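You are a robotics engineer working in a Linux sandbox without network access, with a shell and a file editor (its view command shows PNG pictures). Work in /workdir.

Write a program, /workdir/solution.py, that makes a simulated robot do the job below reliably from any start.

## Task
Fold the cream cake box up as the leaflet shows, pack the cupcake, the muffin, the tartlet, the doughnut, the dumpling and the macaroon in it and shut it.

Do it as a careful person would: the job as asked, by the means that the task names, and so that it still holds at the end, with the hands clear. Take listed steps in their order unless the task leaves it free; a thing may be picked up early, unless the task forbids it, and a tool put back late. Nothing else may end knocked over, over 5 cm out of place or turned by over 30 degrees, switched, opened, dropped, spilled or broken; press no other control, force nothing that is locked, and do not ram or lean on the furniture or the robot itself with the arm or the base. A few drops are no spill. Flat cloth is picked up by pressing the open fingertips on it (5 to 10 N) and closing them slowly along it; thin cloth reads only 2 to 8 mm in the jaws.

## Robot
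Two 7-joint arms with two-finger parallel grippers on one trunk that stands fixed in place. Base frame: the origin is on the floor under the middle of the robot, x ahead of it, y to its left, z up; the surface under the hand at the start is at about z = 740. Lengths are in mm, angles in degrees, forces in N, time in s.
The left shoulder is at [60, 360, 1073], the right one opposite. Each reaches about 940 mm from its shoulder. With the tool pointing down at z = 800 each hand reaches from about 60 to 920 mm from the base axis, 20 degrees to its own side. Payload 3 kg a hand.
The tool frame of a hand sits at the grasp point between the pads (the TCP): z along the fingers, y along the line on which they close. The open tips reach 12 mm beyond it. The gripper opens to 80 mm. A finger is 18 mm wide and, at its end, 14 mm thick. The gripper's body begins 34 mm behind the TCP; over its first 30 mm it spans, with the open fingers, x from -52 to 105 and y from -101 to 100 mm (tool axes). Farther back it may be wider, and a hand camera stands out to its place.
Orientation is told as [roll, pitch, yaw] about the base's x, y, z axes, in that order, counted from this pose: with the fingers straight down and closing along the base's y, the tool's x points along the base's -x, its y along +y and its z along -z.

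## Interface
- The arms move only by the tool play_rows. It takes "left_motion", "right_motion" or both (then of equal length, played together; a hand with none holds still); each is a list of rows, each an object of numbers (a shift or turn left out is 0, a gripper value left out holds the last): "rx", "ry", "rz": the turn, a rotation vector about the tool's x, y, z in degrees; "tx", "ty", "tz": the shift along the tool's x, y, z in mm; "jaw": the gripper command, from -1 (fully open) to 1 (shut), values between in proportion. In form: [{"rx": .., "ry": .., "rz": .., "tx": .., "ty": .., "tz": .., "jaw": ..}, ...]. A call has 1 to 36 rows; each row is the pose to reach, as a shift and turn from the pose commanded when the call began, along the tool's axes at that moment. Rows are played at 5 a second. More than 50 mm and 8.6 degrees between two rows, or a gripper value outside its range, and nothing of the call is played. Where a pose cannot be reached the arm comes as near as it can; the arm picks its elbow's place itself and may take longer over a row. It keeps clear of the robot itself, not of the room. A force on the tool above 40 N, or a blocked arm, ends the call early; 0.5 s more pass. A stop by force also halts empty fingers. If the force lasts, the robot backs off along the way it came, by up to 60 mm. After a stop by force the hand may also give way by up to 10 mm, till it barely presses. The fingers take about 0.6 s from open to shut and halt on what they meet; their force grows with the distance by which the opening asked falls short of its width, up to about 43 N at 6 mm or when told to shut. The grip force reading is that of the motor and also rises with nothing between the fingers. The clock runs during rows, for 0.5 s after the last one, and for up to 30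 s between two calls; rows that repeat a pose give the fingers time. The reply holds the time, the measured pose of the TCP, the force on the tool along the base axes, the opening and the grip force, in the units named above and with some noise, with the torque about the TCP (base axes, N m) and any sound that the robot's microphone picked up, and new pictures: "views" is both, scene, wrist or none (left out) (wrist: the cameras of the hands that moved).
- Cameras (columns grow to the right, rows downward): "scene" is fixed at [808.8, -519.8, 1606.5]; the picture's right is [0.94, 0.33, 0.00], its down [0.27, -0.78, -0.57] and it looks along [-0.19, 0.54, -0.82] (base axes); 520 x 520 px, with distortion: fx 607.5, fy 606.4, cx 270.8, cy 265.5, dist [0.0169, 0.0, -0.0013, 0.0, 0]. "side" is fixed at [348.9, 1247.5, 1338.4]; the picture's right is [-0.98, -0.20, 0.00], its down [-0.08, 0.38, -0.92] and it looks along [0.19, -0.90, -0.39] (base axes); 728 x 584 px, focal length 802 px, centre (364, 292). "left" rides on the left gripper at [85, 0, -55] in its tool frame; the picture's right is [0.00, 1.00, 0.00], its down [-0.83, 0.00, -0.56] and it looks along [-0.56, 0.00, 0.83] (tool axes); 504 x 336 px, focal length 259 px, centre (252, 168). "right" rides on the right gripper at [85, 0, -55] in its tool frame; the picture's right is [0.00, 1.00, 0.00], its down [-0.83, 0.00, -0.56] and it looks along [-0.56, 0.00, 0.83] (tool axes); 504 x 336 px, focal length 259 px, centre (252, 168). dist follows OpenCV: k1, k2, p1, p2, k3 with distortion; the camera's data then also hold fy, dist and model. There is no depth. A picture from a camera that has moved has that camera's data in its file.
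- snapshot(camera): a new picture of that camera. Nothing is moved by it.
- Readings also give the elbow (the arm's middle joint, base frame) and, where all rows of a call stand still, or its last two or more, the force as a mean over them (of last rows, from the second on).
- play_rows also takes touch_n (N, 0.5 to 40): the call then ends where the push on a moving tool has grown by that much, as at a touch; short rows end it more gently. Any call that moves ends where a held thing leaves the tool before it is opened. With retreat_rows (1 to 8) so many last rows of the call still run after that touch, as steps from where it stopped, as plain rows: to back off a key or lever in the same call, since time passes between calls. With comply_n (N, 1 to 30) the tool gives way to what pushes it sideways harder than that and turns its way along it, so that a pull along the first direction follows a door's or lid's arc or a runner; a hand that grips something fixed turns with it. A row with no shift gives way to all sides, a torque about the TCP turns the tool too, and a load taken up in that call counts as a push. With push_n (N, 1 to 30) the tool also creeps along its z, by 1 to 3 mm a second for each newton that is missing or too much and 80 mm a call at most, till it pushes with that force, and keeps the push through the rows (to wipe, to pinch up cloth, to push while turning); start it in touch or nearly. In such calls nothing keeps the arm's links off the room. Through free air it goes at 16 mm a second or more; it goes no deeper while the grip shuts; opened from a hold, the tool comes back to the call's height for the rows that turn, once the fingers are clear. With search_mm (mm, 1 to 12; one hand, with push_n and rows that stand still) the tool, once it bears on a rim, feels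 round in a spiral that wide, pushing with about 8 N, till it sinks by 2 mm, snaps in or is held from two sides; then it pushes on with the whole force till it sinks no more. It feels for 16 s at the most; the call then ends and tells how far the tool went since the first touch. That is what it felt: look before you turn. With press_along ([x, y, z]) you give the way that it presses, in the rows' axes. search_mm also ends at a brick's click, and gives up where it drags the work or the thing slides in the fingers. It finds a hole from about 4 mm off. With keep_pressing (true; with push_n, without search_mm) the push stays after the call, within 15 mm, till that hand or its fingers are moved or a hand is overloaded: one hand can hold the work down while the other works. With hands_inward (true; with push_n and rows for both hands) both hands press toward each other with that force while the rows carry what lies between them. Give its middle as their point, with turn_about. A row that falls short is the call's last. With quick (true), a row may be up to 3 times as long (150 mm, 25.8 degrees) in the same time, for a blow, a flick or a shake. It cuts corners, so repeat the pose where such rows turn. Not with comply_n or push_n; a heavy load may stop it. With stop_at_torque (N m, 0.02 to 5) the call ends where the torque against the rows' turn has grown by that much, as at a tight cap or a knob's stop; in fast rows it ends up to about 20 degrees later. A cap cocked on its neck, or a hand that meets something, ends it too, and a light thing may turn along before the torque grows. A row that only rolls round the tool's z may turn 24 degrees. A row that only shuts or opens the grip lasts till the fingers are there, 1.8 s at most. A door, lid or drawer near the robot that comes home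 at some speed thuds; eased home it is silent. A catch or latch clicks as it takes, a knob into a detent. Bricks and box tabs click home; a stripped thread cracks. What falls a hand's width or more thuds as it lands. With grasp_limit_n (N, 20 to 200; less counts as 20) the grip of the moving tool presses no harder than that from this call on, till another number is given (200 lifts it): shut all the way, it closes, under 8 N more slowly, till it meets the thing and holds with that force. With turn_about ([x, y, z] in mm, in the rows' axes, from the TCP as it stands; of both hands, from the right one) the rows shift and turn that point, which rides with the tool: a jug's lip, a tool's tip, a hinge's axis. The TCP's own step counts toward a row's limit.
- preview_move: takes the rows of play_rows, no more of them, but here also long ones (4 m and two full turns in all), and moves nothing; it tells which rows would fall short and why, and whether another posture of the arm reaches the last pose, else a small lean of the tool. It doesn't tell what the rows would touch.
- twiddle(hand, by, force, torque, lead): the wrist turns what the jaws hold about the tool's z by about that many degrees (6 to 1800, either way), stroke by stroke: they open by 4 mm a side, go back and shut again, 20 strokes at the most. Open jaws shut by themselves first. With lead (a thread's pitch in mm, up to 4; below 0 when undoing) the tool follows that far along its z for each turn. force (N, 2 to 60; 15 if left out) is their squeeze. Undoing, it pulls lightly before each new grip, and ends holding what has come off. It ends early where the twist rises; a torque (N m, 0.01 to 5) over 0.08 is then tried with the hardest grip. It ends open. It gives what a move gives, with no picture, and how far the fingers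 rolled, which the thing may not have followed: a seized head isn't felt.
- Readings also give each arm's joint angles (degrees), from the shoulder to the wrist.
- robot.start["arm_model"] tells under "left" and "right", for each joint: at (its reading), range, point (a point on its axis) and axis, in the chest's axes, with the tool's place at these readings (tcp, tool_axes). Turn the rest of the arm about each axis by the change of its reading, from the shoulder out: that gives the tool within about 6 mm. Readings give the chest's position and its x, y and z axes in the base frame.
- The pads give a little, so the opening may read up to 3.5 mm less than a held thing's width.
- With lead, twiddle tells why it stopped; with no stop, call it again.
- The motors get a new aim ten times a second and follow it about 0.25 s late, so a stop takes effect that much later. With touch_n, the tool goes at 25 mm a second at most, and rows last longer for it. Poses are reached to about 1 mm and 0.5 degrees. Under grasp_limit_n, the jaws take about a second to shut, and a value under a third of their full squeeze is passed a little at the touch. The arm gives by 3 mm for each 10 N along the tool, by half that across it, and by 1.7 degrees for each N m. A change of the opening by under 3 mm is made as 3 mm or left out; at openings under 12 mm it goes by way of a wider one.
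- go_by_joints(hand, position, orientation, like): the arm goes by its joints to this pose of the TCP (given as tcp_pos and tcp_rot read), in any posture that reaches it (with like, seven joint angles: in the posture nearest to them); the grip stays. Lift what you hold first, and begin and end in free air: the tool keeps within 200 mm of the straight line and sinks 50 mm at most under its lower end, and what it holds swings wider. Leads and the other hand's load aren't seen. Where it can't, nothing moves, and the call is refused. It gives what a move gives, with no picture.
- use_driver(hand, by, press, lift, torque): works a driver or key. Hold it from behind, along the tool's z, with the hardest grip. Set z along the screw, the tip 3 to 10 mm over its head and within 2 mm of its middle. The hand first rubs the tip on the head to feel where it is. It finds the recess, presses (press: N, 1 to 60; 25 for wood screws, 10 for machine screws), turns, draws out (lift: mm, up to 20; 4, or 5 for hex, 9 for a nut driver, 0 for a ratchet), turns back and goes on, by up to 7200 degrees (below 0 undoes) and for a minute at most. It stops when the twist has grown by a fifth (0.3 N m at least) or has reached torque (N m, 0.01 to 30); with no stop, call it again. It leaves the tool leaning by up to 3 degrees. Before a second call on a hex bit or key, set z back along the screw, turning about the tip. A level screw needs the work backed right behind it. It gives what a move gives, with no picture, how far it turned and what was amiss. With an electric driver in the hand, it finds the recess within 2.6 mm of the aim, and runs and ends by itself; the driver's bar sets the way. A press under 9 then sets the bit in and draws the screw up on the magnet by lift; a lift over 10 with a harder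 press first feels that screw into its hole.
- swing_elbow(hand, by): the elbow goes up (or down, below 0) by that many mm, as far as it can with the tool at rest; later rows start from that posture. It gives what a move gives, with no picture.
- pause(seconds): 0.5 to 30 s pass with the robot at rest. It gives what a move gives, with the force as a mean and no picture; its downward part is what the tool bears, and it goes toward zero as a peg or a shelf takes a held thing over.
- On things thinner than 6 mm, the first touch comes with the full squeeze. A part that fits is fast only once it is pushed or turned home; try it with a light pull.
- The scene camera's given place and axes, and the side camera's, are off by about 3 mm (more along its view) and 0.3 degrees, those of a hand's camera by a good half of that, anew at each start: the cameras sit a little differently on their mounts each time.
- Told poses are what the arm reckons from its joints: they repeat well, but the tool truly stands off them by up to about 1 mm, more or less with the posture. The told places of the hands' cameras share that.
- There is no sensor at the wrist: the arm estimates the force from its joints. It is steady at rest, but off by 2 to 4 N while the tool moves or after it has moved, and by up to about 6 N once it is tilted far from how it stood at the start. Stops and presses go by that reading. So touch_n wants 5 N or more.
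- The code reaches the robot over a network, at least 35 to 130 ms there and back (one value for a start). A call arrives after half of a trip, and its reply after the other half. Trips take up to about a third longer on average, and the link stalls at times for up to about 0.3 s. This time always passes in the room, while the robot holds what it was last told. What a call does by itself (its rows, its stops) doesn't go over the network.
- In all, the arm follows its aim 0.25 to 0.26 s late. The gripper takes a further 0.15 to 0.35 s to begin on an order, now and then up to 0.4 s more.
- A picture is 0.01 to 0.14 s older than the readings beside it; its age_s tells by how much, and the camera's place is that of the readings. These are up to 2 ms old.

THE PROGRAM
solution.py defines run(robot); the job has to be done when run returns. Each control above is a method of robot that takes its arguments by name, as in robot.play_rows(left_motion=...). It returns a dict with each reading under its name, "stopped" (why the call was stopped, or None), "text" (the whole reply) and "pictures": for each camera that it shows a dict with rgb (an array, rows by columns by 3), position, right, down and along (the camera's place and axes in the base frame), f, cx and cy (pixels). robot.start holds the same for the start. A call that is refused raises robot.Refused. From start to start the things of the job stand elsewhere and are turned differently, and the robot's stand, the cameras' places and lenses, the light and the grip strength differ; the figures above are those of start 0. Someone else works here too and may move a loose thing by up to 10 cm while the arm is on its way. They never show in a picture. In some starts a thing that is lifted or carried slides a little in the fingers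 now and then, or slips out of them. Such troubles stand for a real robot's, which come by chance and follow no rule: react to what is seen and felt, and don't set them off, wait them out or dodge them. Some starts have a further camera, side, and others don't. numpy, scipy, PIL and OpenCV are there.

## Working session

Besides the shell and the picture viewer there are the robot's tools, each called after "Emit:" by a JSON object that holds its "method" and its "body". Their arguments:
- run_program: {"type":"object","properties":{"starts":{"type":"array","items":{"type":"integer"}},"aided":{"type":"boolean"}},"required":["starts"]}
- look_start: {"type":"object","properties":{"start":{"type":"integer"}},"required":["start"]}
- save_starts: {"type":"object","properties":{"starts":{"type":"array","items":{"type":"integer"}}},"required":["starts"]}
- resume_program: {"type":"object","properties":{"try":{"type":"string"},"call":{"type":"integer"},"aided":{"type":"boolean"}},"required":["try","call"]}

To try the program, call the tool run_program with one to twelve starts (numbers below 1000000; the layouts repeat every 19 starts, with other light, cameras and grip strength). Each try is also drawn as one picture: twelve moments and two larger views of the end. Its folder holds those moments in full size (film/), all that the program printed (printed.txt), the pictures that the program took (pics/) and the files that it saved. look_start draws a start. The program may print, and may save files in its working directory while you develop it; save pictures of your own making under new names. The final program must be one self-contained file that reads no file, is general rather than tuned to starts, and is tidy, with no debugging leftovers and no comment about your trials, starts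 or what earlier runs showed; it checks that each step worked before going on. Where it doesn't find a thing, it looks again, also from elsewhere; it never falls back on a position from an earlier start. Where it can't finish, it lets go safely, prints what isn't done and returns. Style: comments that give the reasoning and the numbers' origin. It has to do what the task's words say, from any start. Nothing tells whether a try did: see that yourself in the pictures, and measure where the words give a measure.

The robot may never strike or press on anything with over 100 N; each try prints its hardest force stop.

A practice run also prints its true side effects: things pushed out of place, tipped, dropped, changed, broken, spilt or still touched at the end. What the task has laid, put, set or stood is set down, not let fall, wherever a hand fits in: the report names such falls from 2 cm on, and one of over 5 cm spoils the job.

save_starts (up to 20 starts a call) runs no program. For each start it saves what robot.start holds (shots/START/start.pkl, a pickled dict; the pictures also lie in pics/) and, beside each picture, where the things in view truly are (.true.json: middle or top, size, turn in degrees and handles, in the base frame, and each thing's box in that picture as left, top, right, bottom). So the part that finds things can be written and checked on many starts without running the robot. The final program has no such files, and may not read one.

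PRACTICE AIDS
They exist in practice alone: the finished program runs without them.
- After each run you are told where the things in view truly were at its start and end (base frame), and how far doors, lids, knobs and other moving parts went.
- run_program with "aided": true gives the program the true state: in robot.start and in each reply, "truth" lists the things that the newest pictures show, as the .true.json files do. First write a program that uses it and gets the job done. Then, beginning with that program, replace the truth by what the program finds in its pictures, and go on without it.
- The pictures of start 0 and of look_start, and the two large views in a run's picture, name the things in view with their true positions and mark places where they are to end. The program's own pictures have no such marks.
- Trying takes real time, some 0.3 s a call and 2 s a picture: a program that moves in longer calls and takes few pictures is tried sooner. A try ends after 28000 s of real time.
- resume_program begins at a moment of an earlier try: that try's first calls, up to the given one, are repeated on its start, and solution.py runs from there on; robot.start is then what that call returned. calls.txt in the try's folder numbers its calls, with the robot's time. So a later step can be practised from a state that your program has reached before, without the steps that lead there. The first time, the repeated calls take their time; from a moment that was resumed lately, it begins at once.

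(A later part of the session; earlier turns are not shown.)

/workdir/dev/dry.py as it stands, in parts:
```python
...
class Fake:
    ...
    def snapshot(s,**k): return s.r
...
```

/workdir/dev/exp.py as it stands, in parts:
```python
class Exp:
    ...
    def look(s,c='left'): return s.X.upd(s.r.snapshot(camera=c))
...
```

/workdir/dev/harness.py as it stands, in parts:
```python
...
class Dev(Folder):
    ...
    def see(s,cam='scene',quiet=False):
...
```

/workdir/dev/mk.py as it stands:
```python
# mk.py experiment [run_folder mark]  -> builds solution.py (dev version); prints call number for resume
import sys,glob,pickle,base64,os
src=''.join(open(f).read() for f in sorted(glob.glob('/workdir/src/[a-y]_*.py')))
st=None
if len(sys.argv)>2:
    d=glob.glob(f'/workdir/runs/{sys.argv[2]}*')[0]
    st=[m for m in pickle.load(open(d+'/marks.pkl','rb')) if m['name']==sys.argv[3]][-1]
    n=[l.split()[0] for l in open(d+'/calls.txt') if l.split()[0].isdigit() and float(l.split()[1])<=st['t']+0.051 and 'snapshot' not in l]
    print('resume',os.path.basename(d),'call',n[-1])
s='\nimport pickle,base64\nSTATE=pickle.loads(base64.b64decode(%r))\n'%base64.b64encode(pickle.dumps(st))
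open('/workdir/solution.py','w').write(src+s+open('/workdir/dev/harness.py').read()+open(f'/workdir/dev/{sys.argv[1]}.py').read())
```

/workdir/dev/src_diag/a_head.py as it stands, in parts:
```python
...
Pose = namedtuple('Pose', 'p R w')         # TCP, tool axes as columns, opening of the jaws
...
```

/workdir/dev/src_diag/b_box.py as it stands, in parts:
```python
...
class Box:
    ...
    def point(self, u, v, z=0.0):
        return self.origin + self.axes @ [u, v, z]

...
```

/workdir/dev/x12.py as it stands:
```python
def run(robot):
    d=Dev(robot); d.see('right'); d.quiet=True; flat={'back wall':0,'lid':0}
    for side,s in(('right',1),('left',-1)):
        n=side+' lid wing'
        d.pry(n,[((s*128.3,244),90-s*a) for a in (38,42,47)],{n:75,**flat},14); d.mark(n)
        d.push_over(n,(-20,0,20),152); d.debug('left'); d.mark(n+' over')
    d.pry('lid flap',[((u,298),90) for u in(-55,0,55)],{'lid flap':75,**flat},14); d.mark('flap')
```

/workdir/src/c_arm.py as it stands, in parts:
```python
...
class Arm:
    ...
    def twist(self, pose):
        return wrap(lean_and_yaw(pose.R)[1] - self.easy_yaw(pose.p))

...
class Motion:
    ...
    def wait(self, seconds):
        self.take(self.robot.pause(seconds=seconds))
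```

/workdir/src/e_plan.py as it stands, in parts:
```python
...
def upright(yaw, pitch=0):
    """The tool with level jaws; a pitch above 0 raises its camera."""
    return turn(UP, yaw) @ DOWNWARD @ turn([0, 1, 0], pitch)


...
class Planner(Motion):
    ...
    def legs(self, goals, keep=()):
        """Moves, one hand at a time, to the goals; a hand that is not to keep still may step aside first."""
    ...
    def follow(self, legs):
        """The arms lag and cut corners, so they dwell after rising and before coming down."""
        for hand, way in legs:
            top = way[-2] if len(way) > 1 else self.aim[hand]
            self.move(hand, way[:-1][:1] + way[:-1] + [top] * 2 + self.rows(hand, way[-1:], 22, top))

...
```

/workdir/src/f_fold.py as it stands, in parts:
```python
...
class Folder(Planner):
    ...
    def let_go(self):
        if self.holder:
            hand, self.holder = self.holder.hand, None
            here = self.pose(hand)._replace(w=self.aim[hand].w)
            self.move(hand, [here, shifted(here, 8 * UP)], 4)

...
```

```bash
cd /workdir && cat dev/x16.py; echo ======; cat dev/x17.py; echo ======; cat dev/over.py dev/t.py dev/tile.py; ls runs | tail -50 | tr '\n' ' '; cat shots/0/pics/000_scene.true.json | head -c 3000
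```

```text
def run(robot):
    d=Dev(robot); d.cams=('side',); d.see('right'); d.quiet=True
    S=lambda b,l,bite,along=0: scoop(d.box.bent({'back wall':b,'lid':l}),'lid',along,45,bite)
    ev=d.box.axes[:,1]; print(S(3,3,5).R.T@d.box.axes)
    first=shifted(S(3,3,4),12*ev)
    strokes=[Option('left',[shifted(first,UP*70),first,S(45,12,15),S(88,35,20)],0,(0,))]
    holds=[Option('right',[tip_at(d.box.point(u,-74,46),upright(d.box.yaw+90,p),0)],0,(u,-73)) for u in(-20,-40) for p in(-40,)]
    h,_,_,how=d.set_up(strokes,{'back wall':88,'lid':35},lambda a,b:0,holds)
    d.debug(h); d.box=d.box.bent({'back wall':3})
    d.move(h,[first],20); d.move(h,[S(3,3,4)],3); d.debug(h)
    for G in(((5,5,5),(8,7,6),(12,10,8)),((18,13,11),(26,14,14),(35,14,17)),((45,12,20),(60,12,20)),((75,12,20),(88,14,20)),((90,25,20),(90,38,20)),((90,48,20),(90,58,20)),((90,63,20),)):
        d.move(h,[S(*x) for x in G],15); d.debug(h,G[-1]); print('    oF',d.force('right')@d.box.axes)
    d.mark('upright')
    d.let_go(); d.move('right',[shifted(d.aim['right'],-50*ev+UP*10)],20); d.debug('right')
    b0=d.box
    for l in (70,76,82,88,93):
        d.move(h,[S(90,l,20)],5); d.see('right'); d.debug(h,l)
        assert np.linalg.norm(d.box.origin[:2]-[576,122])<20
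        if l==70: d.mark('ajar')
    d.wait(5); d.move(h,[shifted(d.aim[h],UP*80)],8); d.see('right'); d.debug(h)
======
def run(robot):
    d=Dev(robot); d.cams=('side',); d.see('right'); d.quiet=True; h='left'
    S=lambda b,l,bite,along=0: scoop(d.box.bent({'back wall':b,'lid':l}),'lid',along,45,bite)
    R=d.aim['right'].R
    T=lambda v,z: Pose(d.box.point(-20,v,z)-R@[-HALF_FINGER,0,TIP],R,0)
    d.play({'right':[T(-80,57)],'left':[S(90,73,20)]},15); d.see('right'); d.debug(h)
    d.move('right',[T(-65,57)],4); d.see('right'); d.debug(h)
    d.move(h,[S(90,80,20)],3); d.see('right'); d.debug(h)
    d.move('right',[T(-120,70)],20); d.mark('tucked')
    for l in (85,89,91.5):
        d.move(h,[S(90,l,20)],2); d.see('right'); d.debug(h,l)
    d.wait(5); d.move(h,[shifted(d.aim[h],UP*30)],4); d.see('right'); d.debug(h)
    for _ in range(2): d.wait(10); d.see('right'); d.debug(h)
======
import sys,json,glob,numpy as np,cv2
G={}; exec(''.join(open(f).read() for f in sorted(glob.glob('/workdir/src/[ab]_*.py'))),G)
Box,PANELS=G['Box'],G['PANELS']
def proj(c,P):
    d=(P-np.array(c['position']))@np.array([c['right'],c['down'],c['along']]).T
    x,y=d[:,0]/d[:,2],d[:,1]/d[:,2]
    if 'dist' in c:
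        k1,k2,p1,p2,k3=c['dist']; r=x*x+y*y; s=1+k1*r+k2*r*r+k3*r**3
        x,y=x*s+2*p1*x*y+p2*(r+2*x*x),y*s+p1*(r+2*y*y)+2*p2*x*y
    return np.c_[c['f']*x+c['cx'],c.get('fy',c['f'])*y+c['cy']],d[:,2]
def over(f,boxes,sc=2):
    im=cv2.resize(cv2.imread(f),None,fx=sc,fy=sc,interpolation=cv2.INTER_CUBIC); c=json.load(open(f[:-4]+'.json'))
    for b,col in zip(boxes,((0,0,255),(255,0,0),(0,200,0))):
        p,z=proj(c,b.rim(3))
        for q in p[(z>10)&(abs(p)<2000).all(1)]: cv2.circle(im,tuple(int(round(v)) for v in (q+.5)*sc-.5),1,col,-1)
    return im
import cv2,numpy as np,glob
def tone(f):
    im=cv2.imread(f); x=np.log(cv2.GaussianBlur(im.astype(np.float32),(0,0),0.8)+2); r=x[...,1]-x[...,2]; b=x[...,1]-x[...,0]
    g=(r+b>0.36)&(r>0.05)&(x[...,1]>3.2); return im,r,b,np.median(r[g]),np.median(b[g]),g
out=[]
for f in ['shots/3/pics/000_left.png','shots/13/pics/000_right.png','shots/7/pics/000_left.png','shots/16/pics/000_right.png','shots/9/pics/000_right.png','shots/13/pics/000_left.png','runs/037_start0/pics/123_left.png','runs/046_start0/pics/280_right.png','runs/078_start0/pics/541_right.png']:
    im,r,b,rt,bt,g=tone(f); print(f,round(rt,2),round(bt,2),np.percentile(r[g],[2,98]).round(2))
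    m=(r>rt-0.17)&(b<bt+0.4)
    o=im.copy(); o[m]=o[m]*0.5+np.array([128,0,0]); out.append(o)
cv2.imwrite('dev/a.png',np.vstack([np.hstack(out[i:i+3]) for i in(0,3,6)]))
import sys,cv2,numpy as np
# tile.py out cols scale [r] files...
out,cols,sc=sys.argv[1],int(sys.argv[2]),float(sys.argv[3]); fs=sys.argv[4:]
r=False
if fs[0]=='r': r=True; fs=fs[1:]
ims=[]
for f in fs:
    im=cv2.imread(f)
    if r: im=im[::-1,::-1].copy()
    im=cv2.resize(im,None,fx=sc,fy=sc,interpolation=cv2.INTER_CUBIC if sc>1 else cv2.INTER_AREA)
    cv2.putText(im,'/'.join(f.split('/')[-3::2])[:-4],(3,14),0,0.5,(0,0,255),1)
    ims.append(im)
H=max(i.shape[0] for i in ims); W=max(i.shape[1] for i in ims)
ims=[cv2.copyMakeBorder(i,0,H-i.shape[0],0,W-i.shape[1],0) for i in ims]
while len(ims)%cols: ims.append(ims[0]*0)
cv2.imwrite(out,np.vstack([np.hstack(ims[i:i+cols]) for i in range(0,len(ims),cols)]))
034_start0 035_start0 036_start0 037_start0 038_start0 039_start0 040_start0 041_start0 042_start0 043_start0 044_start0 045_start0 046_start0 047_start0 048_start0 049_start0 050_start0 051_start0 052_start0 053_start0 054_start0 055_start0 056_start0 057_start0 058_start0 059_start1 059_start2 059_start4 060_start0 061_start0 062_start0 063_start0 064_start0 065_start0 066_start0 067_start0 068_start0 069_start0 070_start0 071_start0 072_start0 073_start0 074_start0 075_start0 076_start0 077_start0 078_start0 079_start0 080_start0 081_start0 {"time_s": 0.0, "things": [{"name": "cream cake box", "centre": [572.0, 117.0, 741.0], "size": [198.0, 153.0, 3.0], "yaw": 1.0, "tilt": 0, "foot_top_z": [740.0, 743.0], "box": [196, 185, 328, 276]}, {"name": "cupcake", "centre": [590.0, -228.0, 754.0], "size": [46.0, 46.0, 29.0], "yaw": -3.0, "tilt": 0, "foot_top_z": [740.0, 769.0], "box": [181, 384, 212, 417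]}, {"name": "cream cake box inside", "top": [572.0, 119.0, 743.0], "size": [171.0, 116.0], "yaw": 1.0}, {"name": "muffin", "centre": [720.0, -254.0, 755.0], "size": [46.0, 46.0, 30.0], "yaw": -153.0, "tilt": 0, "foot_top_z": [740.0, 770.0], "box": [258, 427, 291, 461]}, {"name": "tartlet", "centre": [611.0, -96.0, 752.0], "size": [46.0, 46.0, 24.0], "yaw": 5.0, "tilt": 0, "foot_top_z": [740.0, 763.0], "box": [228, 315, 257, 345]}, {"name": "doughnut", "centre": [448.0, -168.0, 754.0], "size": [46.0, 46.0, 29.0], "yaw": 89.0, "tilt": 0, "foot_top_z": [740.0, 769.0], "box": [114, 323, 144, 354]}, {"name": "dumpling", "centre": [528.0, -154.0, 755.0], "size": [46.0, 46.0, 31.0], "yaw": -11.0, "tilt": 0, "foot_top_z": [740.0, 771.0], "box": [164, 331, 194, 361]}, {"name": "macaroon", "centre": [733.0, -76.0, 755.0], "size": [46.0, 46.0, 31.0], "yaw": 81.0, "tilt": 0, "foot_top_z": [740.0, 771.0], "box": [305, 326, 334, 356]}, {"name": "cream cake box left side", "centre": [452.0, 115.0, 741.0], "moves": "turns", "axis": [-0.02, 1.0, 0.0], "pivot": [473.0, 115.0, 741.0], "now": 0.0, "shut_open": [90.0, 0.0], "box": [175, 181, 226, 246]}, {"name": "cream cake box back wall", "centre": [570.0, 215.0, 741.0], "moves": "turns", "axis": [1.0, 0.02, 0.0], "pivot": [571.0, 194.0, 741.0], "now": -0.0, "shut_open": [90.0, 0.0], "box": [226, 169, 334, 210]}, {"name": "cream cake box left back ear", "centre": [450.0, 212.0, 741.0], "handles": [[458.0, 231.0, 741.0]], "moves": "turns", "axis": [1.0, 0.02, 0.0], "pivot": [450.0, 188.0, 741.0], "now": 0.0, "shut_open": [90.0, 0.0], "box": [205, 164, 233, 186]}, {"name": "cream cake box front wall", "centre": [574.0, 19.0, 741.0], "moves": "turns", "axis": [-1.0, -0.02, 0.0], "pivot": [574.0, 40.0, 741.0], "now": -0.0, "shut_open": [90.0,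 0.0], "box": [186, 247, 304, 297]}, {"name": "cream cake box left front ear", "centre": [454.0, 14.0, 741.0], "handles": [[463.0, -6.0, 741.0]], "moves": "turns", "axis": [-1.0, -0.02, 0.0], "pivot": [452.0, 41.0, 741.0], "now": -0.0, "shut_open": [90.0, 0.0], "box": [168, 240, 196, 271]}, {"name": "cream cake box lid", "centre": [569.0, 308.0, 741.0], "moves": "turns", "axis": [1.0, 0.02, 0.0], "pivot": [570.0, 237.0, 741.0], "now": 0.0, "shut_open": [90.0, 0.0], "box": [236, 122, 350, 192]}, {"name": "cream cake box left lid wing", "centre": [458.0, 309.0, 741.0], "handles": [[447.0, 318.0, 741.0]], "moves": "turns", "axis": [-0.02, 1.0, 0.0], "pivot": [474.0, 307.0, 741.0], "now": 0.0, "shut_open": [90.0, 0.0], "box": [227, 123, 258, 169]}, {"name": "cream cake box wall top", "centre": [575.0, -6.0, 741.0], "moves": "turns"
```

```bash
cd /workdir && python3 dev/tile.py dev/a.png 3 1 shots/0/pics/000_scene.png shots/0/pics/000_left.png shots/0/pics/000_right.png shots/3/pics/000_scene.png shots/3/pics/000_left.png shots/3/pics/000_right.png; ls shots/*/pics/*side.png | wc -l
```

```text
19
```

View /workdir/dev/a.png

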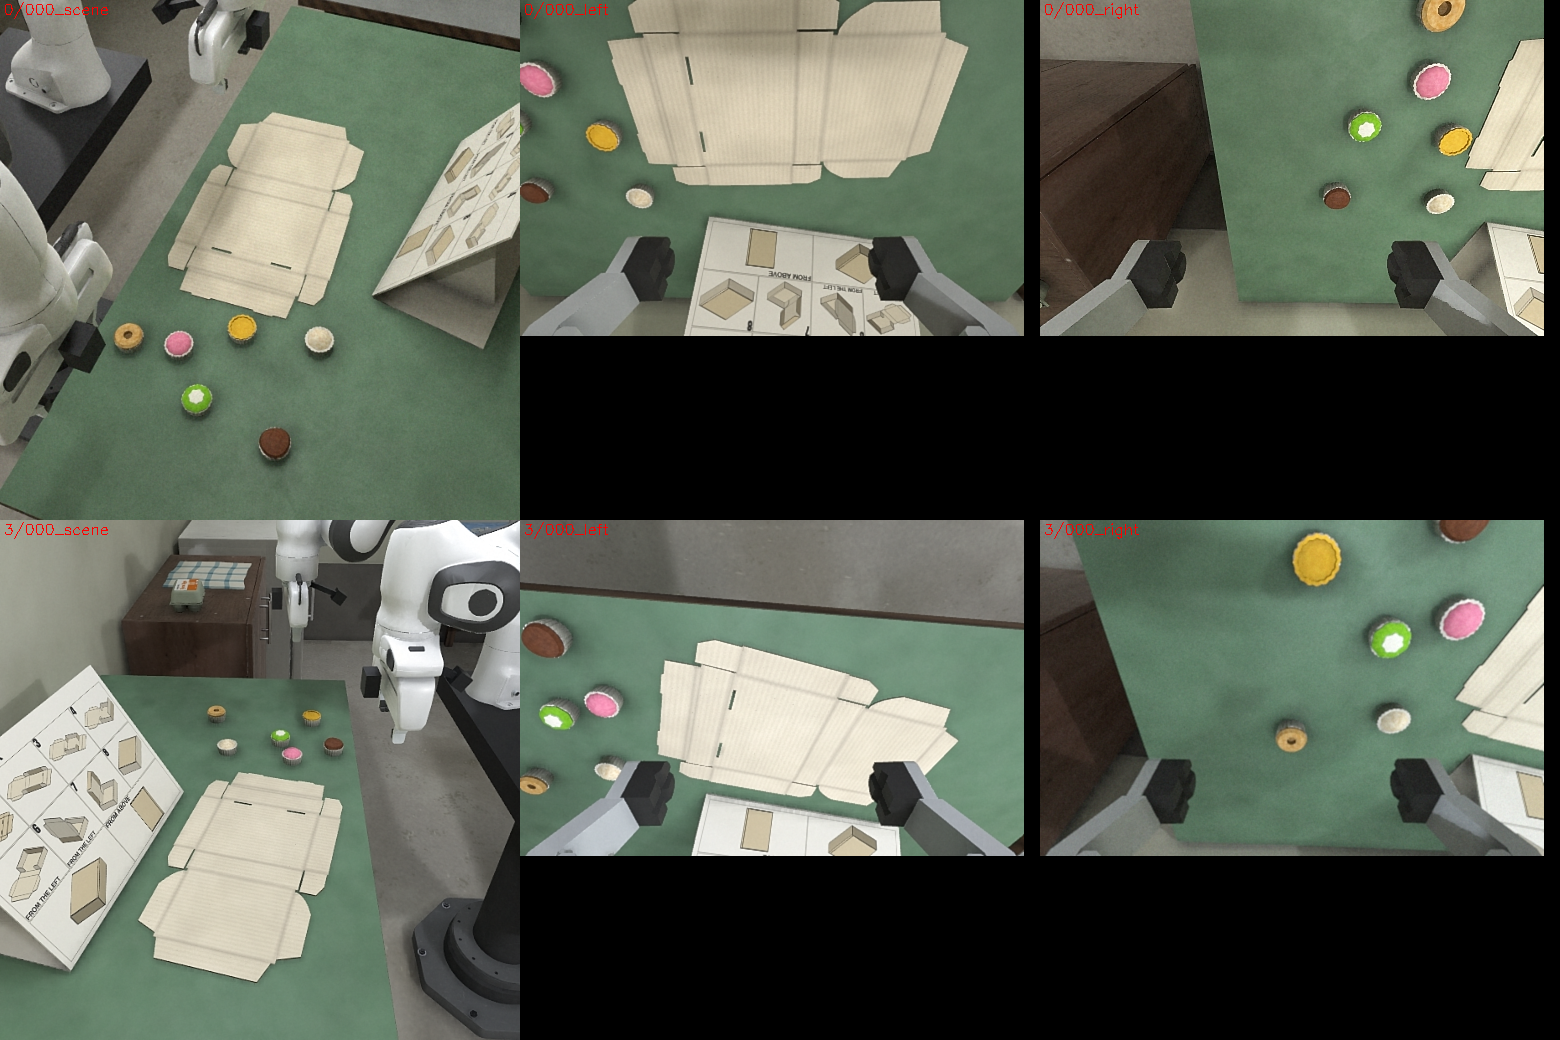

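```bash
cd /workdir && grep -n "def push_over" -A32 dev/src_diag/f_fold.py; python3 - <<'E'
import pickle,glob
for r in ('037','043','044','047','060','069','078'):
    d=glob.glob(f'runs/{r}*')[0]
    print(r,[(m['name'],m['t']) for m in pickle.load(open(d+'/marks.pkl','rb'))])
s=pickle.load(open('shots/0/start.pkl','rb')); print({k:(v if k!='rgb' else 0) for k,v in s['pictures']['left'].items()})
import json
print([t for t in json.load(open('shots/0/pics/000_scene.true.json'))['things'] if 'cake box' not in t['name']][6:])
E
cat > dev/x22.py <<'E'
def run(robot):
    d=Dev(robot); d.see('right'); d.quiet=True; d.let_go()
    c=d.box.point(0,30,230); out={}
    goals={'left':Pose(c+[0,180,0],upright(90),80),'right':Pose(c+[0,-210,0],upright(-90),80)}
    print({h:(g.R@[85,0,-55],d.arms[h].twist(g)) for h,g in goals.items()})
    goals={'left':Pose(c+[0,180,0],upright(-90),80),'right':Pose(c+[0,-210,0],upright(90),80)}
    print({h:(g.R@[85,0,-55],d.arms[h].twist(g)) for h,g in goals.items()})
    d.follow(d.legs(goals)); d.wait(0.5)
    for cam in('left','right','scene','side'):
        r=robot.snapshot(camera=cam); out[cam]=r; print(cam,list(r.keys()))
    pickle.dump(out,open('look.pkl','wb'))
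E
python3 dev/mk.py x22 037 'front break'
```

```text
161:    def push_over(self, name, places, peak, pair_cost):
162-        """Bends a panel that stands off the table to that angle and holds it there while the crease sets."""
163-        def pose_at(how, angle, clear=0.0):
164-            sunk = {n: np.interp(angle, (start, 125), (self.box.angles[n], 0)) for n in ('back wall', 'lid')}
165-            return behind(self.box.bent({**sunk, name: angle}), name, *how, clear)
166-
167-        start, strokes = self.box.angles[name], []
168-        for hand, along, yaw, pitch in product(HANDS, places, range(0, 360, 90), (-12, 0, 15)):
169-            how = along, upright(self.box.yaw + yaw, pitch), 8
170-            first = pose_at(how, start, 9)
171-            strokes.append(Option(hand, [at_height(first, TABLE + HOVER + TIP), first, pose_at(how, peak)], abs(pitch) / 8, how))
172-        hand, _, _, how = self.set_up(strokes, {name: peak}, pair_cost)
173-        self.see(hand)
174-        self.move(hand, self.rows(hand, [pose_at(how, start, 9)], 20)
175-                  + [pose_at(how, start, 4)] + [pose_at(how, a) for a in np.linspace(start, peak, 13)])
176-        way = [pose_at(how, a) for a in np.linspace(peak, 95, 4)[1:]] + [pose_at(how, 70, 6)]
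177-        self.debug(hand)
178-        self.wait(5)
179-        self.move(hand, way + [at_height(way[-1], TABLE + HOVER + TIP)], 20)
180-        self.debug(hand)
181-
182-    def ear_pose(self, name, R, angle, clear=0.0):
183-        """Shut fingertips low against an ear's outer face, 38 mm from its crease."""
184-        middle, out, inward = self.box.crease(name)
185-        c, s = cos_sin(angle)
186-        inward = unit(inward * [1, 1, 0])
187-        ray, face = c * out + s * inward, s * out - c * inward
188-        u, v, _ = self.box.local(middle)
189-        corners = np.array(list(product((-HALF_FINGER, HALF_FINGER), (-FINGER, FINGER), (0,)))) @ R.T
190-        point = self.box.point(np.sign(u) * 101, v, np.interp(angle, (25, 100, 145), (7, 26, 17))) + 38 * ray + ((corners @ face).max() + CARD / 2 + clear) * face
191-        return Pose(point - TIP * R[:, 2] - corners[:, 2].min() * UP, R, 0)
192-
193-    def fold_ear(self, name):
037 [('left front', 163.4), ('right front', 185.4), ('right back', 220.4), ('left back', 252.9), ('front break', 307.0)]
043 [('pinched', 362.9), ('rolled', 366.5)]
044 [('pinched', 354.0), ('rolled', 357.7)]
047 [('seated', 402.7)]
060 [('lid hover', 426.0)]
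069 [('left lid wing', 569.0), ('flap', 591.7), ('lid flap', 619.4)]
078 [('half', 631.6), ('ajar', 634.1), ('tucked', 645.4), ('shut', 655.3)]
{'position': array([ 430.9,  157.9, 1107.5]), 'right': array([-1.e-03,  1.e+00,  5.e-04]), 'down': array([8.272e-01, 6.000e-04, 5.620e-01]), 'along': array([ 0.562 ,  0.001 , -0.8272]), 'f': 258.9, 'cx': 252.0, 'cy': 168.0, 'age_s': 0.055, 'rgb': 0}
[]
resume 037_start0 call 149
```

Emit:
{"method": "resume_program", "body": {"try": "037_start0", "call": 149, "aided": true}}

```text
start 0: the program ran to its end; ended at 321 s after 9 calls; force stops 0; side effects: none; picture: runs/082_start0/film.png
truly, at the start (base frame, mm): cream cake box middle [572.0, 117.0, 741.0], turned 1.0 degrees; cupcake middle [590.0, -228.0, 754.0], turned -3.0 degrees; cream cake box inside top [572.0, 119.0, 743.0], turned 1.0 degrees; muffin middle [720.0, -254.0, 755.0], turned -153.0 degrees; tartlet middle [611.0, -96.0, 752.0], turned 5.0 degrees; doughnut middle [448.0, -168.0, 754.0], turned 89.0 degrees; dumpling middle [528.0, -154.0, 755.0], turned -11.0 degrees; macaroon middle [733.0, -76.0, 755.0], turned 81.0 degrees; cream cake box left side middle [452.0, 115.0, 741.0], turned to 0.0 degrees (shut 90.0, open 0.0); cream cake box back wall middle [570.0, 215.0, 741.0], turned to -0.0 degrees (shut 90.0, open 0.0); cream cake box left back ear middle [450.0, 212.0, 741.0], turned to 0.0 degrees (shut 90.0, open 0.0); cream cake box front wall middle [574.0, 19.0, 741.0], turned to -0.0 degrees (shut 90.0, open 0.0); cream cake box left front ear middle [454.0, 14.0, 741.0], turned to -0.0 degrees (shut 90.0, open 0.0); cream cake box lid middle [569.0, 308.0, 741.0], turned to 0.0 degrees (shut 90.0, open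 0.0); cream cake box left lid wing middle [458.0, 309.0, 741.0], turned to 0.0 degrees (shut 90.0, open 0.0); cream cake box wall top middle [575.0, -6.0, 741.0], turned to -0.0 degrees (shut 90.0, open 0.0)
truly, at the end (base frame, mm): cream cake box middle [571.0, 116.0, 742.0], turned -2.0 degrees; cupcake middle [590.0, -228.0, 754.0], turned -3.0 degrees; cream cake box inside top [571.0, 118.0, 743.0], turned -2.0 degrees; muffin middle [720.0, -254.0, 755.0], turned -153.0 degrees; tartlet middle [611.0, -96.0, 752.0], turned 5.0 degrees; doughnut middle [448.0, -168.0, 754.0], turned 89.0 degrees; dumpling middle [528.0, -154.0, 755.0], turned -11.0 degrees; macaroon middle [733.0, -76.0, 755.0], turned 81.0 degrees; cream cake box inner wall middle [566.0, -28.0, 761.0], turned to 1.2 degrees (shut 90.0, open 0.0); cream cake box wall top middle [567.0, -6.0, 752.0], turned to 7.9 degrees (shut 90.0, open 0.0); cream cake box lid middle [578.0, 307.0, 742.0], turned to 0.1 degrees (shut 90.0, open 0.0); cream cake box right front ear middle [650.0, 37.0, 771.0], turned to 83.1 degrees (shut 90.0, open 0.0); cream cake box lid flap middle [581.0, 396.0, 742.0], turned to 0.1 degrees (shut 90.0, open 0.0); cream cake box front wall middle [568.0, 18.0, 746.0], turned to 12.5 degrees (shut 90.0, open 0.0); cream cake box left front ear middle [490.0, 43.0, 770.0], turned to 84.9 degrees (shut 90.0, open 0.0); cream cake box left lid wing middle [467.0, 314.0, 742.0], turned to 0.2 degrees (shut 90.0, open 0.0)
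truly, parts that move: cream cake box left side turns from 90 (shut) to 0 (open) degrees: 0 at the start, 0 to 134.8 on the way, 73.5 at the end; cream cake box back wall turns from 90 (shut) to 0 (open) degrees: -0 at the start, -0.1 to -0 on the way, -0 at the end; cream cake box left back ear turns from 90 (shut) to 0 (open) degrees: 0 at the start, -1.1 to 146.8 on the way, 83.9 at the end; cream cake box front wall turns from 90 (shut) to 0 (open) degrees: -0 at the start, -1.1 to 34.5 on the way, 12.5 at the end; cream cake box left front ear turns from 90 (shut) to 0 (open) degrees: -0 at the start, -1.1 to 148.5 on the way, 84.9 at the end; cream cake box lid turns from 90 (shut) to 0 (open) degrees: 0 at the start, 0 to 0.2 on the way, 0.1 at the end; cream cake box left lid wing turns from 90 (shut) to 0 (open) degrees: 0 at the start, 0 to 0.2 on the way, 0.2 at the end; cream cake box wall top turns from 90 (shut) to 0 (open) degrees: -0 at the start, -0 to 22.2 on the way, 7.9 at the end
   SEE right {} [[571.0, 117.0, 742.0], -2.0, 0] 10
{'left': (array([ -0., -85.,  55.]), np.float64(138.65108142157703)), 'right': (array([-0., 85., 55.]), np.float64(-165.10440701263582))}
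{'left': (array([-0., 85., 55.]), np.float64(-41.34891857842297)), 'right': (array([ -0., -85.,  55.]), np.float64(14.895592987364182))}
left ['stopped', 'text', 'taken', 'truth', 'pictures']
right ['stopped', 'text', 'taken', 'truth', 'pictures']
scene ['stopped', 'text', 'taken', 'truth', 'pictures']
side ['stopped', 'text', 'taken', 'truth', 'pictures']
```

```bash
cd /workdir && grep -n "^def behind" -A16 dev/src_diag/f_fold.py; python3 dev/mk.py x22 069 'flap'
```

```text
31:def behind(box, name, along, R, bite, clear=0.0):
32-    """Shut fingertips behind a rising panel: `bite` mm below its edge at first, on its outer face beyond upright."""
33-    panel, out = PANELS[name], box.axes @ PANELS[name].out
34-    ray, across = box.frame(name)[0] @ panel.out, np.cross(UP, out)
35-    c, s = ray @ out, ray[2]
36-    face = s * out - c * UP
37-    edge = box.crease(name)[0] + along * across + panel.length * ray + CARD / 2 * face
38-    corners = np.array(list(product((-HALF_FINGER, HALF_FINGER), (-FINGER, FINGER), (TIP,)))) @ R.T
39-    if c >= 0:
40-        # While the panel is low it takes some squeeze for friction to lift it.
41-        lead = ((corners - bite * R[:, 2]) @ out).min() + np.interp(c, (0.35, 0.85), (0, 3))
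42-        return Pose(edge + (clear - lead) * out - (min(bite, edge[2] - TABLE - 3) + corners[:, 2].min()) * UP, R, 0)
43-    lead = corners[np.argmin(corners @ face)]
44-    return Pose(edge - bite * ray + clear * face - lead + (lead @ across) * across, R, 0)
45-
46-
47-class Folder(Planner):
resume 069_start0 call 400
```

Emit:
{"method": "resume_program", "body": {"try": "069_start0", "call": 400, "aided": true}}

```text
start 0: the program ran to its end; ended at 603 s after 9 calls; force stops 0; side effects: none; picture: runs/083_start0/film.png
truly, at the start (base frame, mm): cream cake box middle [572.0, 117.0, 741.0], turned 1.0 degrees; cupcake middle [590.0, -228.0, 754.0], turned -3.0 degrees; cream cake box inside top [572.0, 119.0, 743.0], turned 1.0 degrees; muffin middle [720.0, -254.0, 755.0], turned -153.0 degrees; tartlet middle [611.0, -96.0, 752.0], turned 5.0 degrees; doughnut middle [448.0, -168.0, 754.0], turned 89.0 degrees; dumpling middle [528.0, -154.0, 755.0], turned -11.0 degrees; macaroon middle [733.0, -76.0, 755.0], turned 81.0 degrees; cream cake box left side middle [452.0, 115.0, 741.0], turned to 0.0 degrees (shut 90.0, open 0.0); cream cake box back wall middle [570.0, 215.0, 741.0], turned to -0.0 degrees (shut 90.0, open 0.0); cream cake box left back ear middle [450.0, 212.0, 741.0], turned to 0.0 degrees (shut 90.0, open 0.0); cream cake box front wall middle [574.0, 19.0, 741.0], turned to -0.0 degrees (shut 90.0, open 0.0); cream cake box left front ear middle [454.0, 14.0, 741.0], turned to -0.0 degrees (shut 90.0, open 0.0); cream cake box lid middle [569.0, 308.0, 741.0], turned to 0.0 degrees (shut 90.0, open 0.0); cream cake box left lid wing middle [458.0, 309.0, 741.0], turned to 0.0 degrees (shut 90.0, open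 0.0); cream cake box wall top middle [575.0, -6.0, 741.0], turned to -0.0 degrees (shut 90.0, open 0.0)
truly, at the end (base frame, mm): cream cake box middle [577.0, 122.0, 741.0], turned 0.0 degrees; cupcake middle [590.0, -228.0, 754.0], turned -3.0 degrees; cream cake box inside top [577.0, 123.0, 743.0], turned 0.0 degrees; muffin middle [720.0, -254.0, 755.0], turned -153.0 degrees; tartlet middle [611.0, -96.0, 752.0], turned 5.0 degrees; doughnut middle [448.0, -168.0, 754.0], turned 89.0 degrees; dumpling middle [528.0, -154.0, 755.0], turned -11.0 degrees; macaroon middle [733.0, -76.0, 755.0], turned 81.0 degrees; cream cake box lid flap middle [579.0, 394.0, 772.0], turned to 45.0 degrees (shut 90.0, open 0.0); cream cake box wall top middle [577.0, 48.0, 785.0], turned to 81.0 degrees (shut 90.0, open 0.0); cream cake box lid middle [578.0, 313.0, 751.0], turned to 3.0 degrees (shut 90.0, open 0.0); cream cake box left lid wing middle [483.0, 314.0, 768.0], turned to 88.3 degrees (shut 90.0, open 0.0); cream cake box right lid wing middle [672.0, 313.0, 768.0], turned to 93.3 degrees (shut 90.0, open 0.0); cream cake box front wall middle [577.0, 45.0, 763.0], turned to 89.4 degrees (shut 90.0, open 0.0); cream cake box inner wall middle [577.0, 52.0, 764.0], turned to 97.9 degrees (shut 90.0, open 0.0); cream cake box right front ear middle [649.0, 48.0, 764.0], turned to 89.5 degrees (shut 90.0, open 0.0)
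truly, parts that move: cream cake box left side turns from 90 (shut) to 0 (open) degrees: 0 at the start, 0 to 88.7 on the way, 88.7 at the end; cream cake box back wall turns from 90 (shut) to 0 (open) degrees: -0 at the start, -0 to 3 on the way, 3 at the end; cream cake box left back ear turns from 90 (shut) to 0 (open) degrees: 0 at the start, 0 to 81.6 on the way, 81.6 at the end; cream cake box front wall turns from 90 (shut) to 0 (open) degrees: -0 at the start, -0 to 89.4 on the way, 89.4 at the end; cream cake box left front ear turns from 90 (shut) to 0 (open) degrees: -0 at the start, -0 to -0 on the way, -0 at the end; cream cake box lid turns from 90 (shut) to 0 (open) degrees: 0 at the start, 0 to 3 on the way, 3 at the end; cream cake box left lid wing turns from 90 (shut) to 0 (open) degrees: 0 at the start, 0 to 88.3 on the way, 88.3 at the end; cream cake box wall top turns from 90 (shut) to 0 (open) degrees: -0 at the start, -0 to 81 on the way, 81 at the end
   SEE right {} [[577.0, 122.0, 741.0], 0.0, 0] 10
{'left': (array([ -0., -85.,  55.]), np.float64(138.07674274466854)), 'right': (array([-0., 85., 55.]), np.float64(-165.29774729084662))}
{'left': (array([-0., 85., 55.]), np.float64(-41.92325725533149)), 'right': (array([ -0., -85.,  55.]), np.float64(14.702252709153385))}
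left ['stopped', 'text', 'taken', 'truth', 'pictures']
right ['stopped', 'text', 'taken', 'truth', 'pictures']
scene ['stopped', 'text', 'taken', 'truth', 'pictures']
side ['stopped', 'text', 'taken', 'truth', 'pictures']
```

```bash
cd /workdir && python3 - <<'E'
import pickle,cv2,numpy as np
rows=[]
for r in('082','083'):
    L=pickle.load(open(f'runs/{r}_start0/look.pkl','rb'))
    rows.append(np.hstack([cv2.resize(L[c]['pictures'][c]['rgb'][:,60:444,::-1],None,fx=2,fy=2,interpolation=cv2.INTER_CUBIC) for c in('left','right')]))
cv2.imwrite('dev/a.png',np.vstack(rows))
E
```

```text
(no output)
```

View /workdir/dev/a.png

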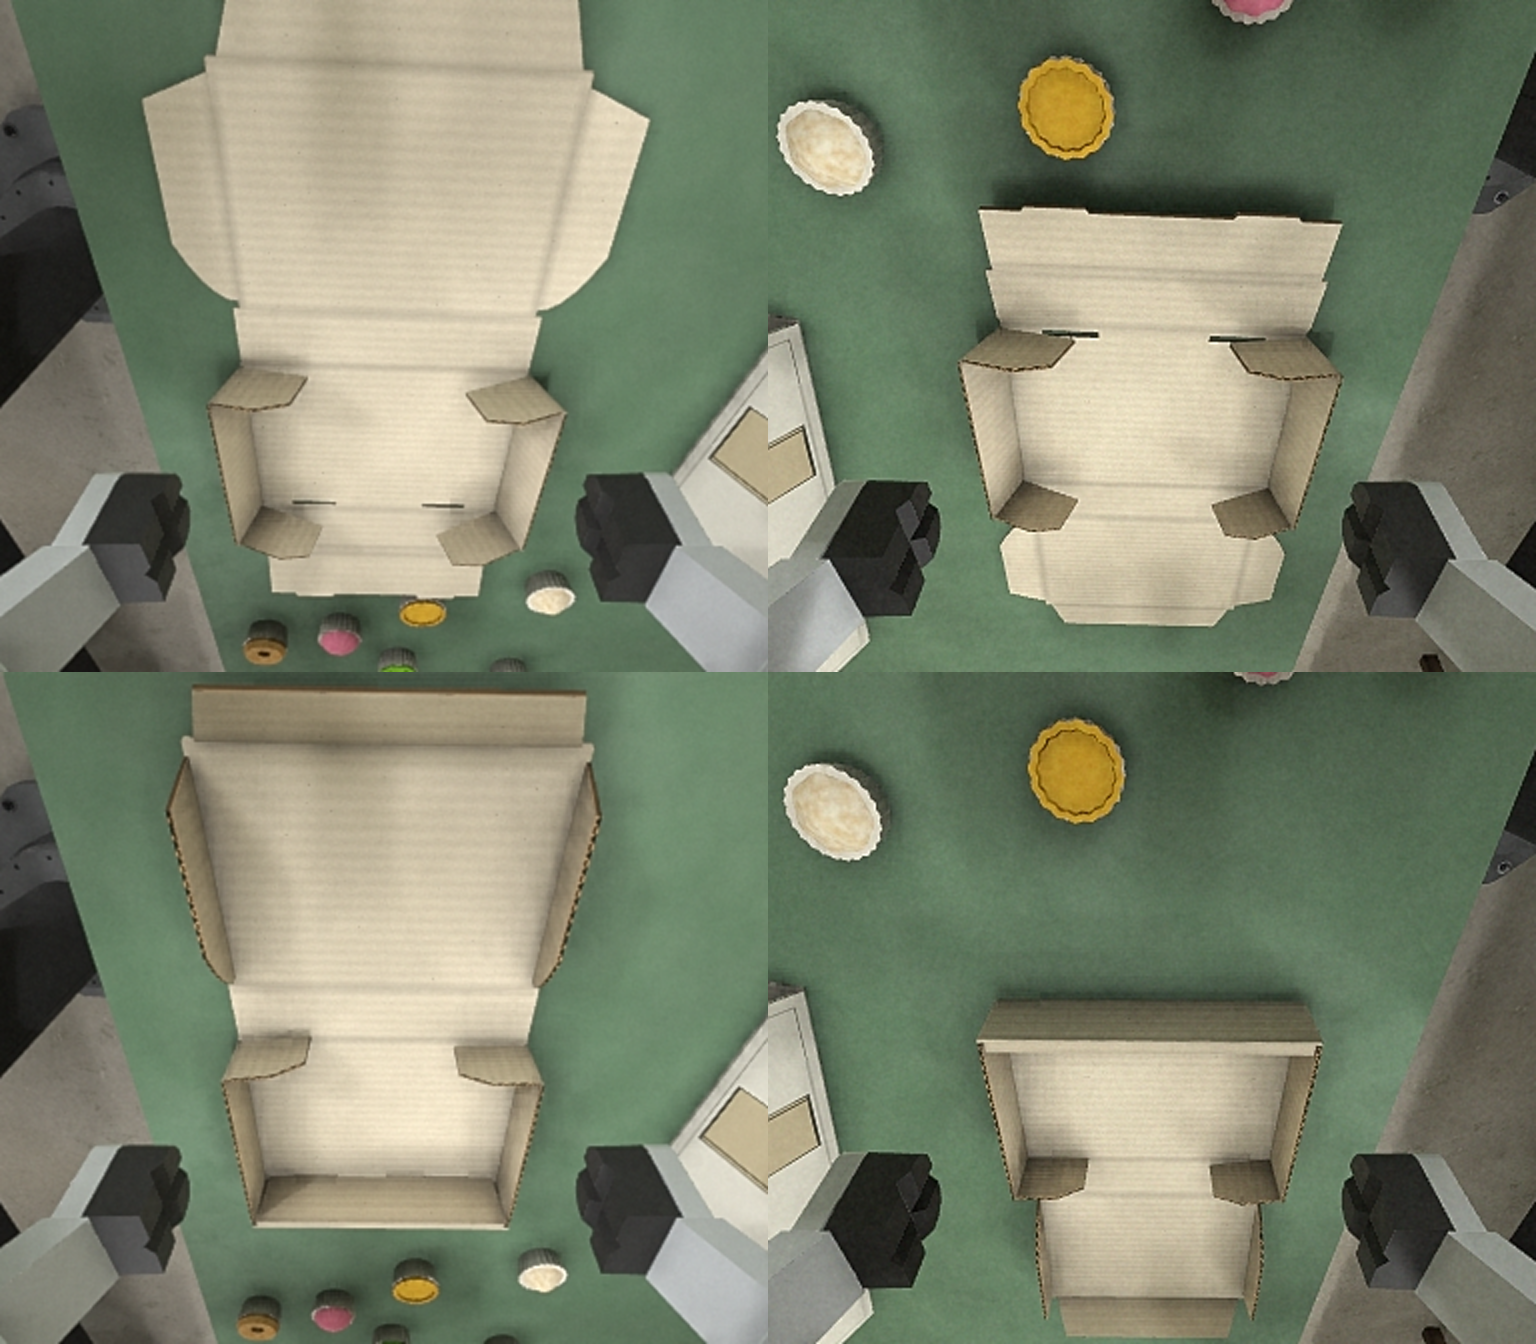

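```bash
cd /workdir && cat dev/x8.py | head -30; echo ====; cat dev/x14.py | tail -12; echo; grep -n "pry(" dev/x13.py dev/x12.py; cat runs/046_start0/printed.txt | head -12 | cut -c1-200; cat dev/dry.py | head -40
```

```text
def run(robot):
    d=Dev(robot); d.see('right')
    for n,P in(('left lid wing',(-30,0,30)),('right lid wing',(-30,0,30))):
        d.break_crease(n,PANELS[n].length,P); d.mark(n+' break')
        d.push_over(n,P,152); d.mark(n)
====
def run(robot):
    d=Dev(robot); d.cams=('side',); d.see('right'); d.quiet=True; flat={'back wall':0,'lid':0}
    d.push_over('right lid wing',(-28,),165,lambda a,b:np.hypot(b.how[0]+70,b.how[1]-52)/10)
    for side,s in(('left',-1),):
        n=side+' lid wing'
        d.pry(n,[((s*128.3,244),90-s*a) for a in (46,)],{n:75,**flat},14); d.mark(n)
        d.push_over(n,(-s*28,),165,lambda a,b:np.hypot(b.how[0]+s*70,b.how[1]-52)/10); d.mark(n+' over')
    d.pry('lid flap',[((u,298),90) for u in(-50,0,50)],{'lid flap':75,**flat},14); d.mark('flap')
    d.push_over('lid flap',(-50,0,50),165,lambda a,b:abs(a.how[0]+b.how[0])/20); d.mark('flap over')

dev/x13.py:5:        d.pry(n,[((s*128.3,244),90-s*a) for a in (46,)],{n:75,**flat},14); d.mark(n)
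dev/x13.py:7:    d.pry('lid flap',[((u,298),90) for u in(-50,0,50)],{'lid flap':75,**flat},14); d.mark('flap')
dev/x12.py:5:        d.pry(n,[((s*128.3,244),90-s*a) for a in (38,42,47)],{n:75,**flat},14); d.mark(n)
dev/x12.py:7:    d.pry('lid flap',[((u,298),90) for u in(-55,0,55)],{'lid flap':75,**flat},14); d.mark('flap')
   SEE right {} [[579.0, 121.0, 741.0], -2.0, 0] 10
(0, 6.6, 0, 0) w 9.3 17.3 F [-1.2 -2.6 10.9] 89.9 70.8 109.3 tab [50.0, -70.25, 2.71]
(-6, 6.6, 0, 0) w 9.3 18.0 F [-5.  -6.1 21.9] 90.0 77.1 103.4 tab [50.0, -70.35, 2.0]
(-6, 9.7, 0, 0) w 10.2 2.6 F [ 0.9 -0.4  1.6] 89.5 77.8 101.3 tab [50.0, -69.27, 1.98]
(-6, 9.7, 9, 0) w 11.2 11.2 F [ 0.3 -0.6  8.2] 89.6 79.4 101.1 tab [50.0, -70.3, 1.78]
  TXT ['stopped in row 9 (right hand): the held thing left the tool; the commanded pose is now the measured one']
(-6, 9.7, 0, 0) w 9.3 43.1 F [ 0.7 -0.9  3. ] 89.6 79.5 101.1 tab [50.0, -70.38, 1.77]
(-6, 0, 0, 0) w 9.3 43.1 F [ 0.9 -1.4  8.6] 89.6 79.5 101.1 tab [50.0, -70.38, 1.77]
  TXT ['heard: click, click']
(-6, 0, 0, -5) w 9.3 42.9 F [ 1.6 -1.5  9.1] 90.6 79.4 101.1 tab [50.0, -70.3, 1.67]
(-6, 0, 0, 5) w 9.3 42.3 F [1.1 6.1 7.9] 89.6 78.3 102.2 tab [50.0, -70.33, 1.9]
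(-6, 0, 12, 0) w 9.3 43.1 F [-0.6 -1.3  7.9] 89.8 78.3 102.2 tab [50.0, -70.32, 1.88]
import sys,json,pickle,numpy as np,os
G={}; exec(open('/workdir/solution.py').read(),G); Rot=G['Rotation']; D=G['DOWNWARD']
class Fake:
    def __init__(s,n):
        s.start=pickle.load(open(f'/workdir/shots/{n}/start.pkl','rb')); s.r=dict(s.start)
        s.r['truth']=json.load(open(f'/workdir/shots/{n}/pics/000_scene.true.json'))['things']; s.r['text']=''; s.r['stopped']=None
        for t in s.r['truth']: t.pop('now',0)
    def snapshot(s,**k): return s.r
    def pause(s,**k): s.r['time_s']+=k['seconds']; return s.r
    def play_rows(s,**k):
        for h in('left','right'):
            if h+'_motion' not in k: continue
            p=np.array(s.r[h+'_tcp_pos']); R=Rot.from_euler('xyz',s.r[h+'_tcp_rot'],degrees=True).as_matrix()@D; P0,S0=p,R
            for w in k[h+'_motion']:
                P=p+R@[w['tx'],w['ty'],w['tz']]; S=R@Rot.from_rotvec([w['rx'],w['ry'],w['rz']],degrees=True).as_matrix()
                assert np.linalg.norm(P-P0)<50 and np.degrees(Rot.from_matrix(S0.T@S).magnitude())<8.6,(P-P0,np.degrees(Rot.from_matrix(S0.T@S).magnitude()))
                P0,S0=P,S; s.r[h+'_grip_width']=40*(1-w['jaw'])
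            s.r[h+'_wrist_force']=[0,0,25*(P[2]<750)]; s.r[h+'_tcp_pos']=P; s.r[h+'_tcp_rot']=Rot.from_matrix(S@D).as_euler('xyz',degrees=True); n=len(k[h+'_motion'])
        s.r['time_s']=round(s.r['time_s']+0.6+n/5,1)
        return s.r
Dev=G['Dev']
def wrap(name,after):
    f=getattr(Dev,name)
    def g(s,*a,**k):
        r=f(s,*a,**k); after(s,*a); return r
    setattr(Dev,name,g)
rp=Dev.break_crease
def bc(s,name,*a): s.cur=name; return rp(s,name,*a)
Dev.break_crease=bc
wrap('lift_edge',lambda s,*a:s.box.angles.update({s.cur:20}))
wrap('push_over',lambda s,n,*a:s.box.angles.update({n:80}))
wrap('fold_ear',lambda s,n,*a:s.box.angles.update({n:82}))
import builtins
G['print']=lambda *a,**k: builtins.print(*a) if not str(a[0]).startswith('   SEE') else None
os.chdir('/tmp')
for n in sys.argv[1:]:
    print('=====',n)
    try: G['run'](Fake(int(n)))
    except G['Setback'] as e: print('GIVEUP',e)
```

```bash
cd /workdir && python3 dev/tile.py dev/a.png 4 0.7 shots/{1,2,7,9}/pics/000_scene.png shots/{1,2,7,9}/pics/000_side.png
```

```text
(no output)
```

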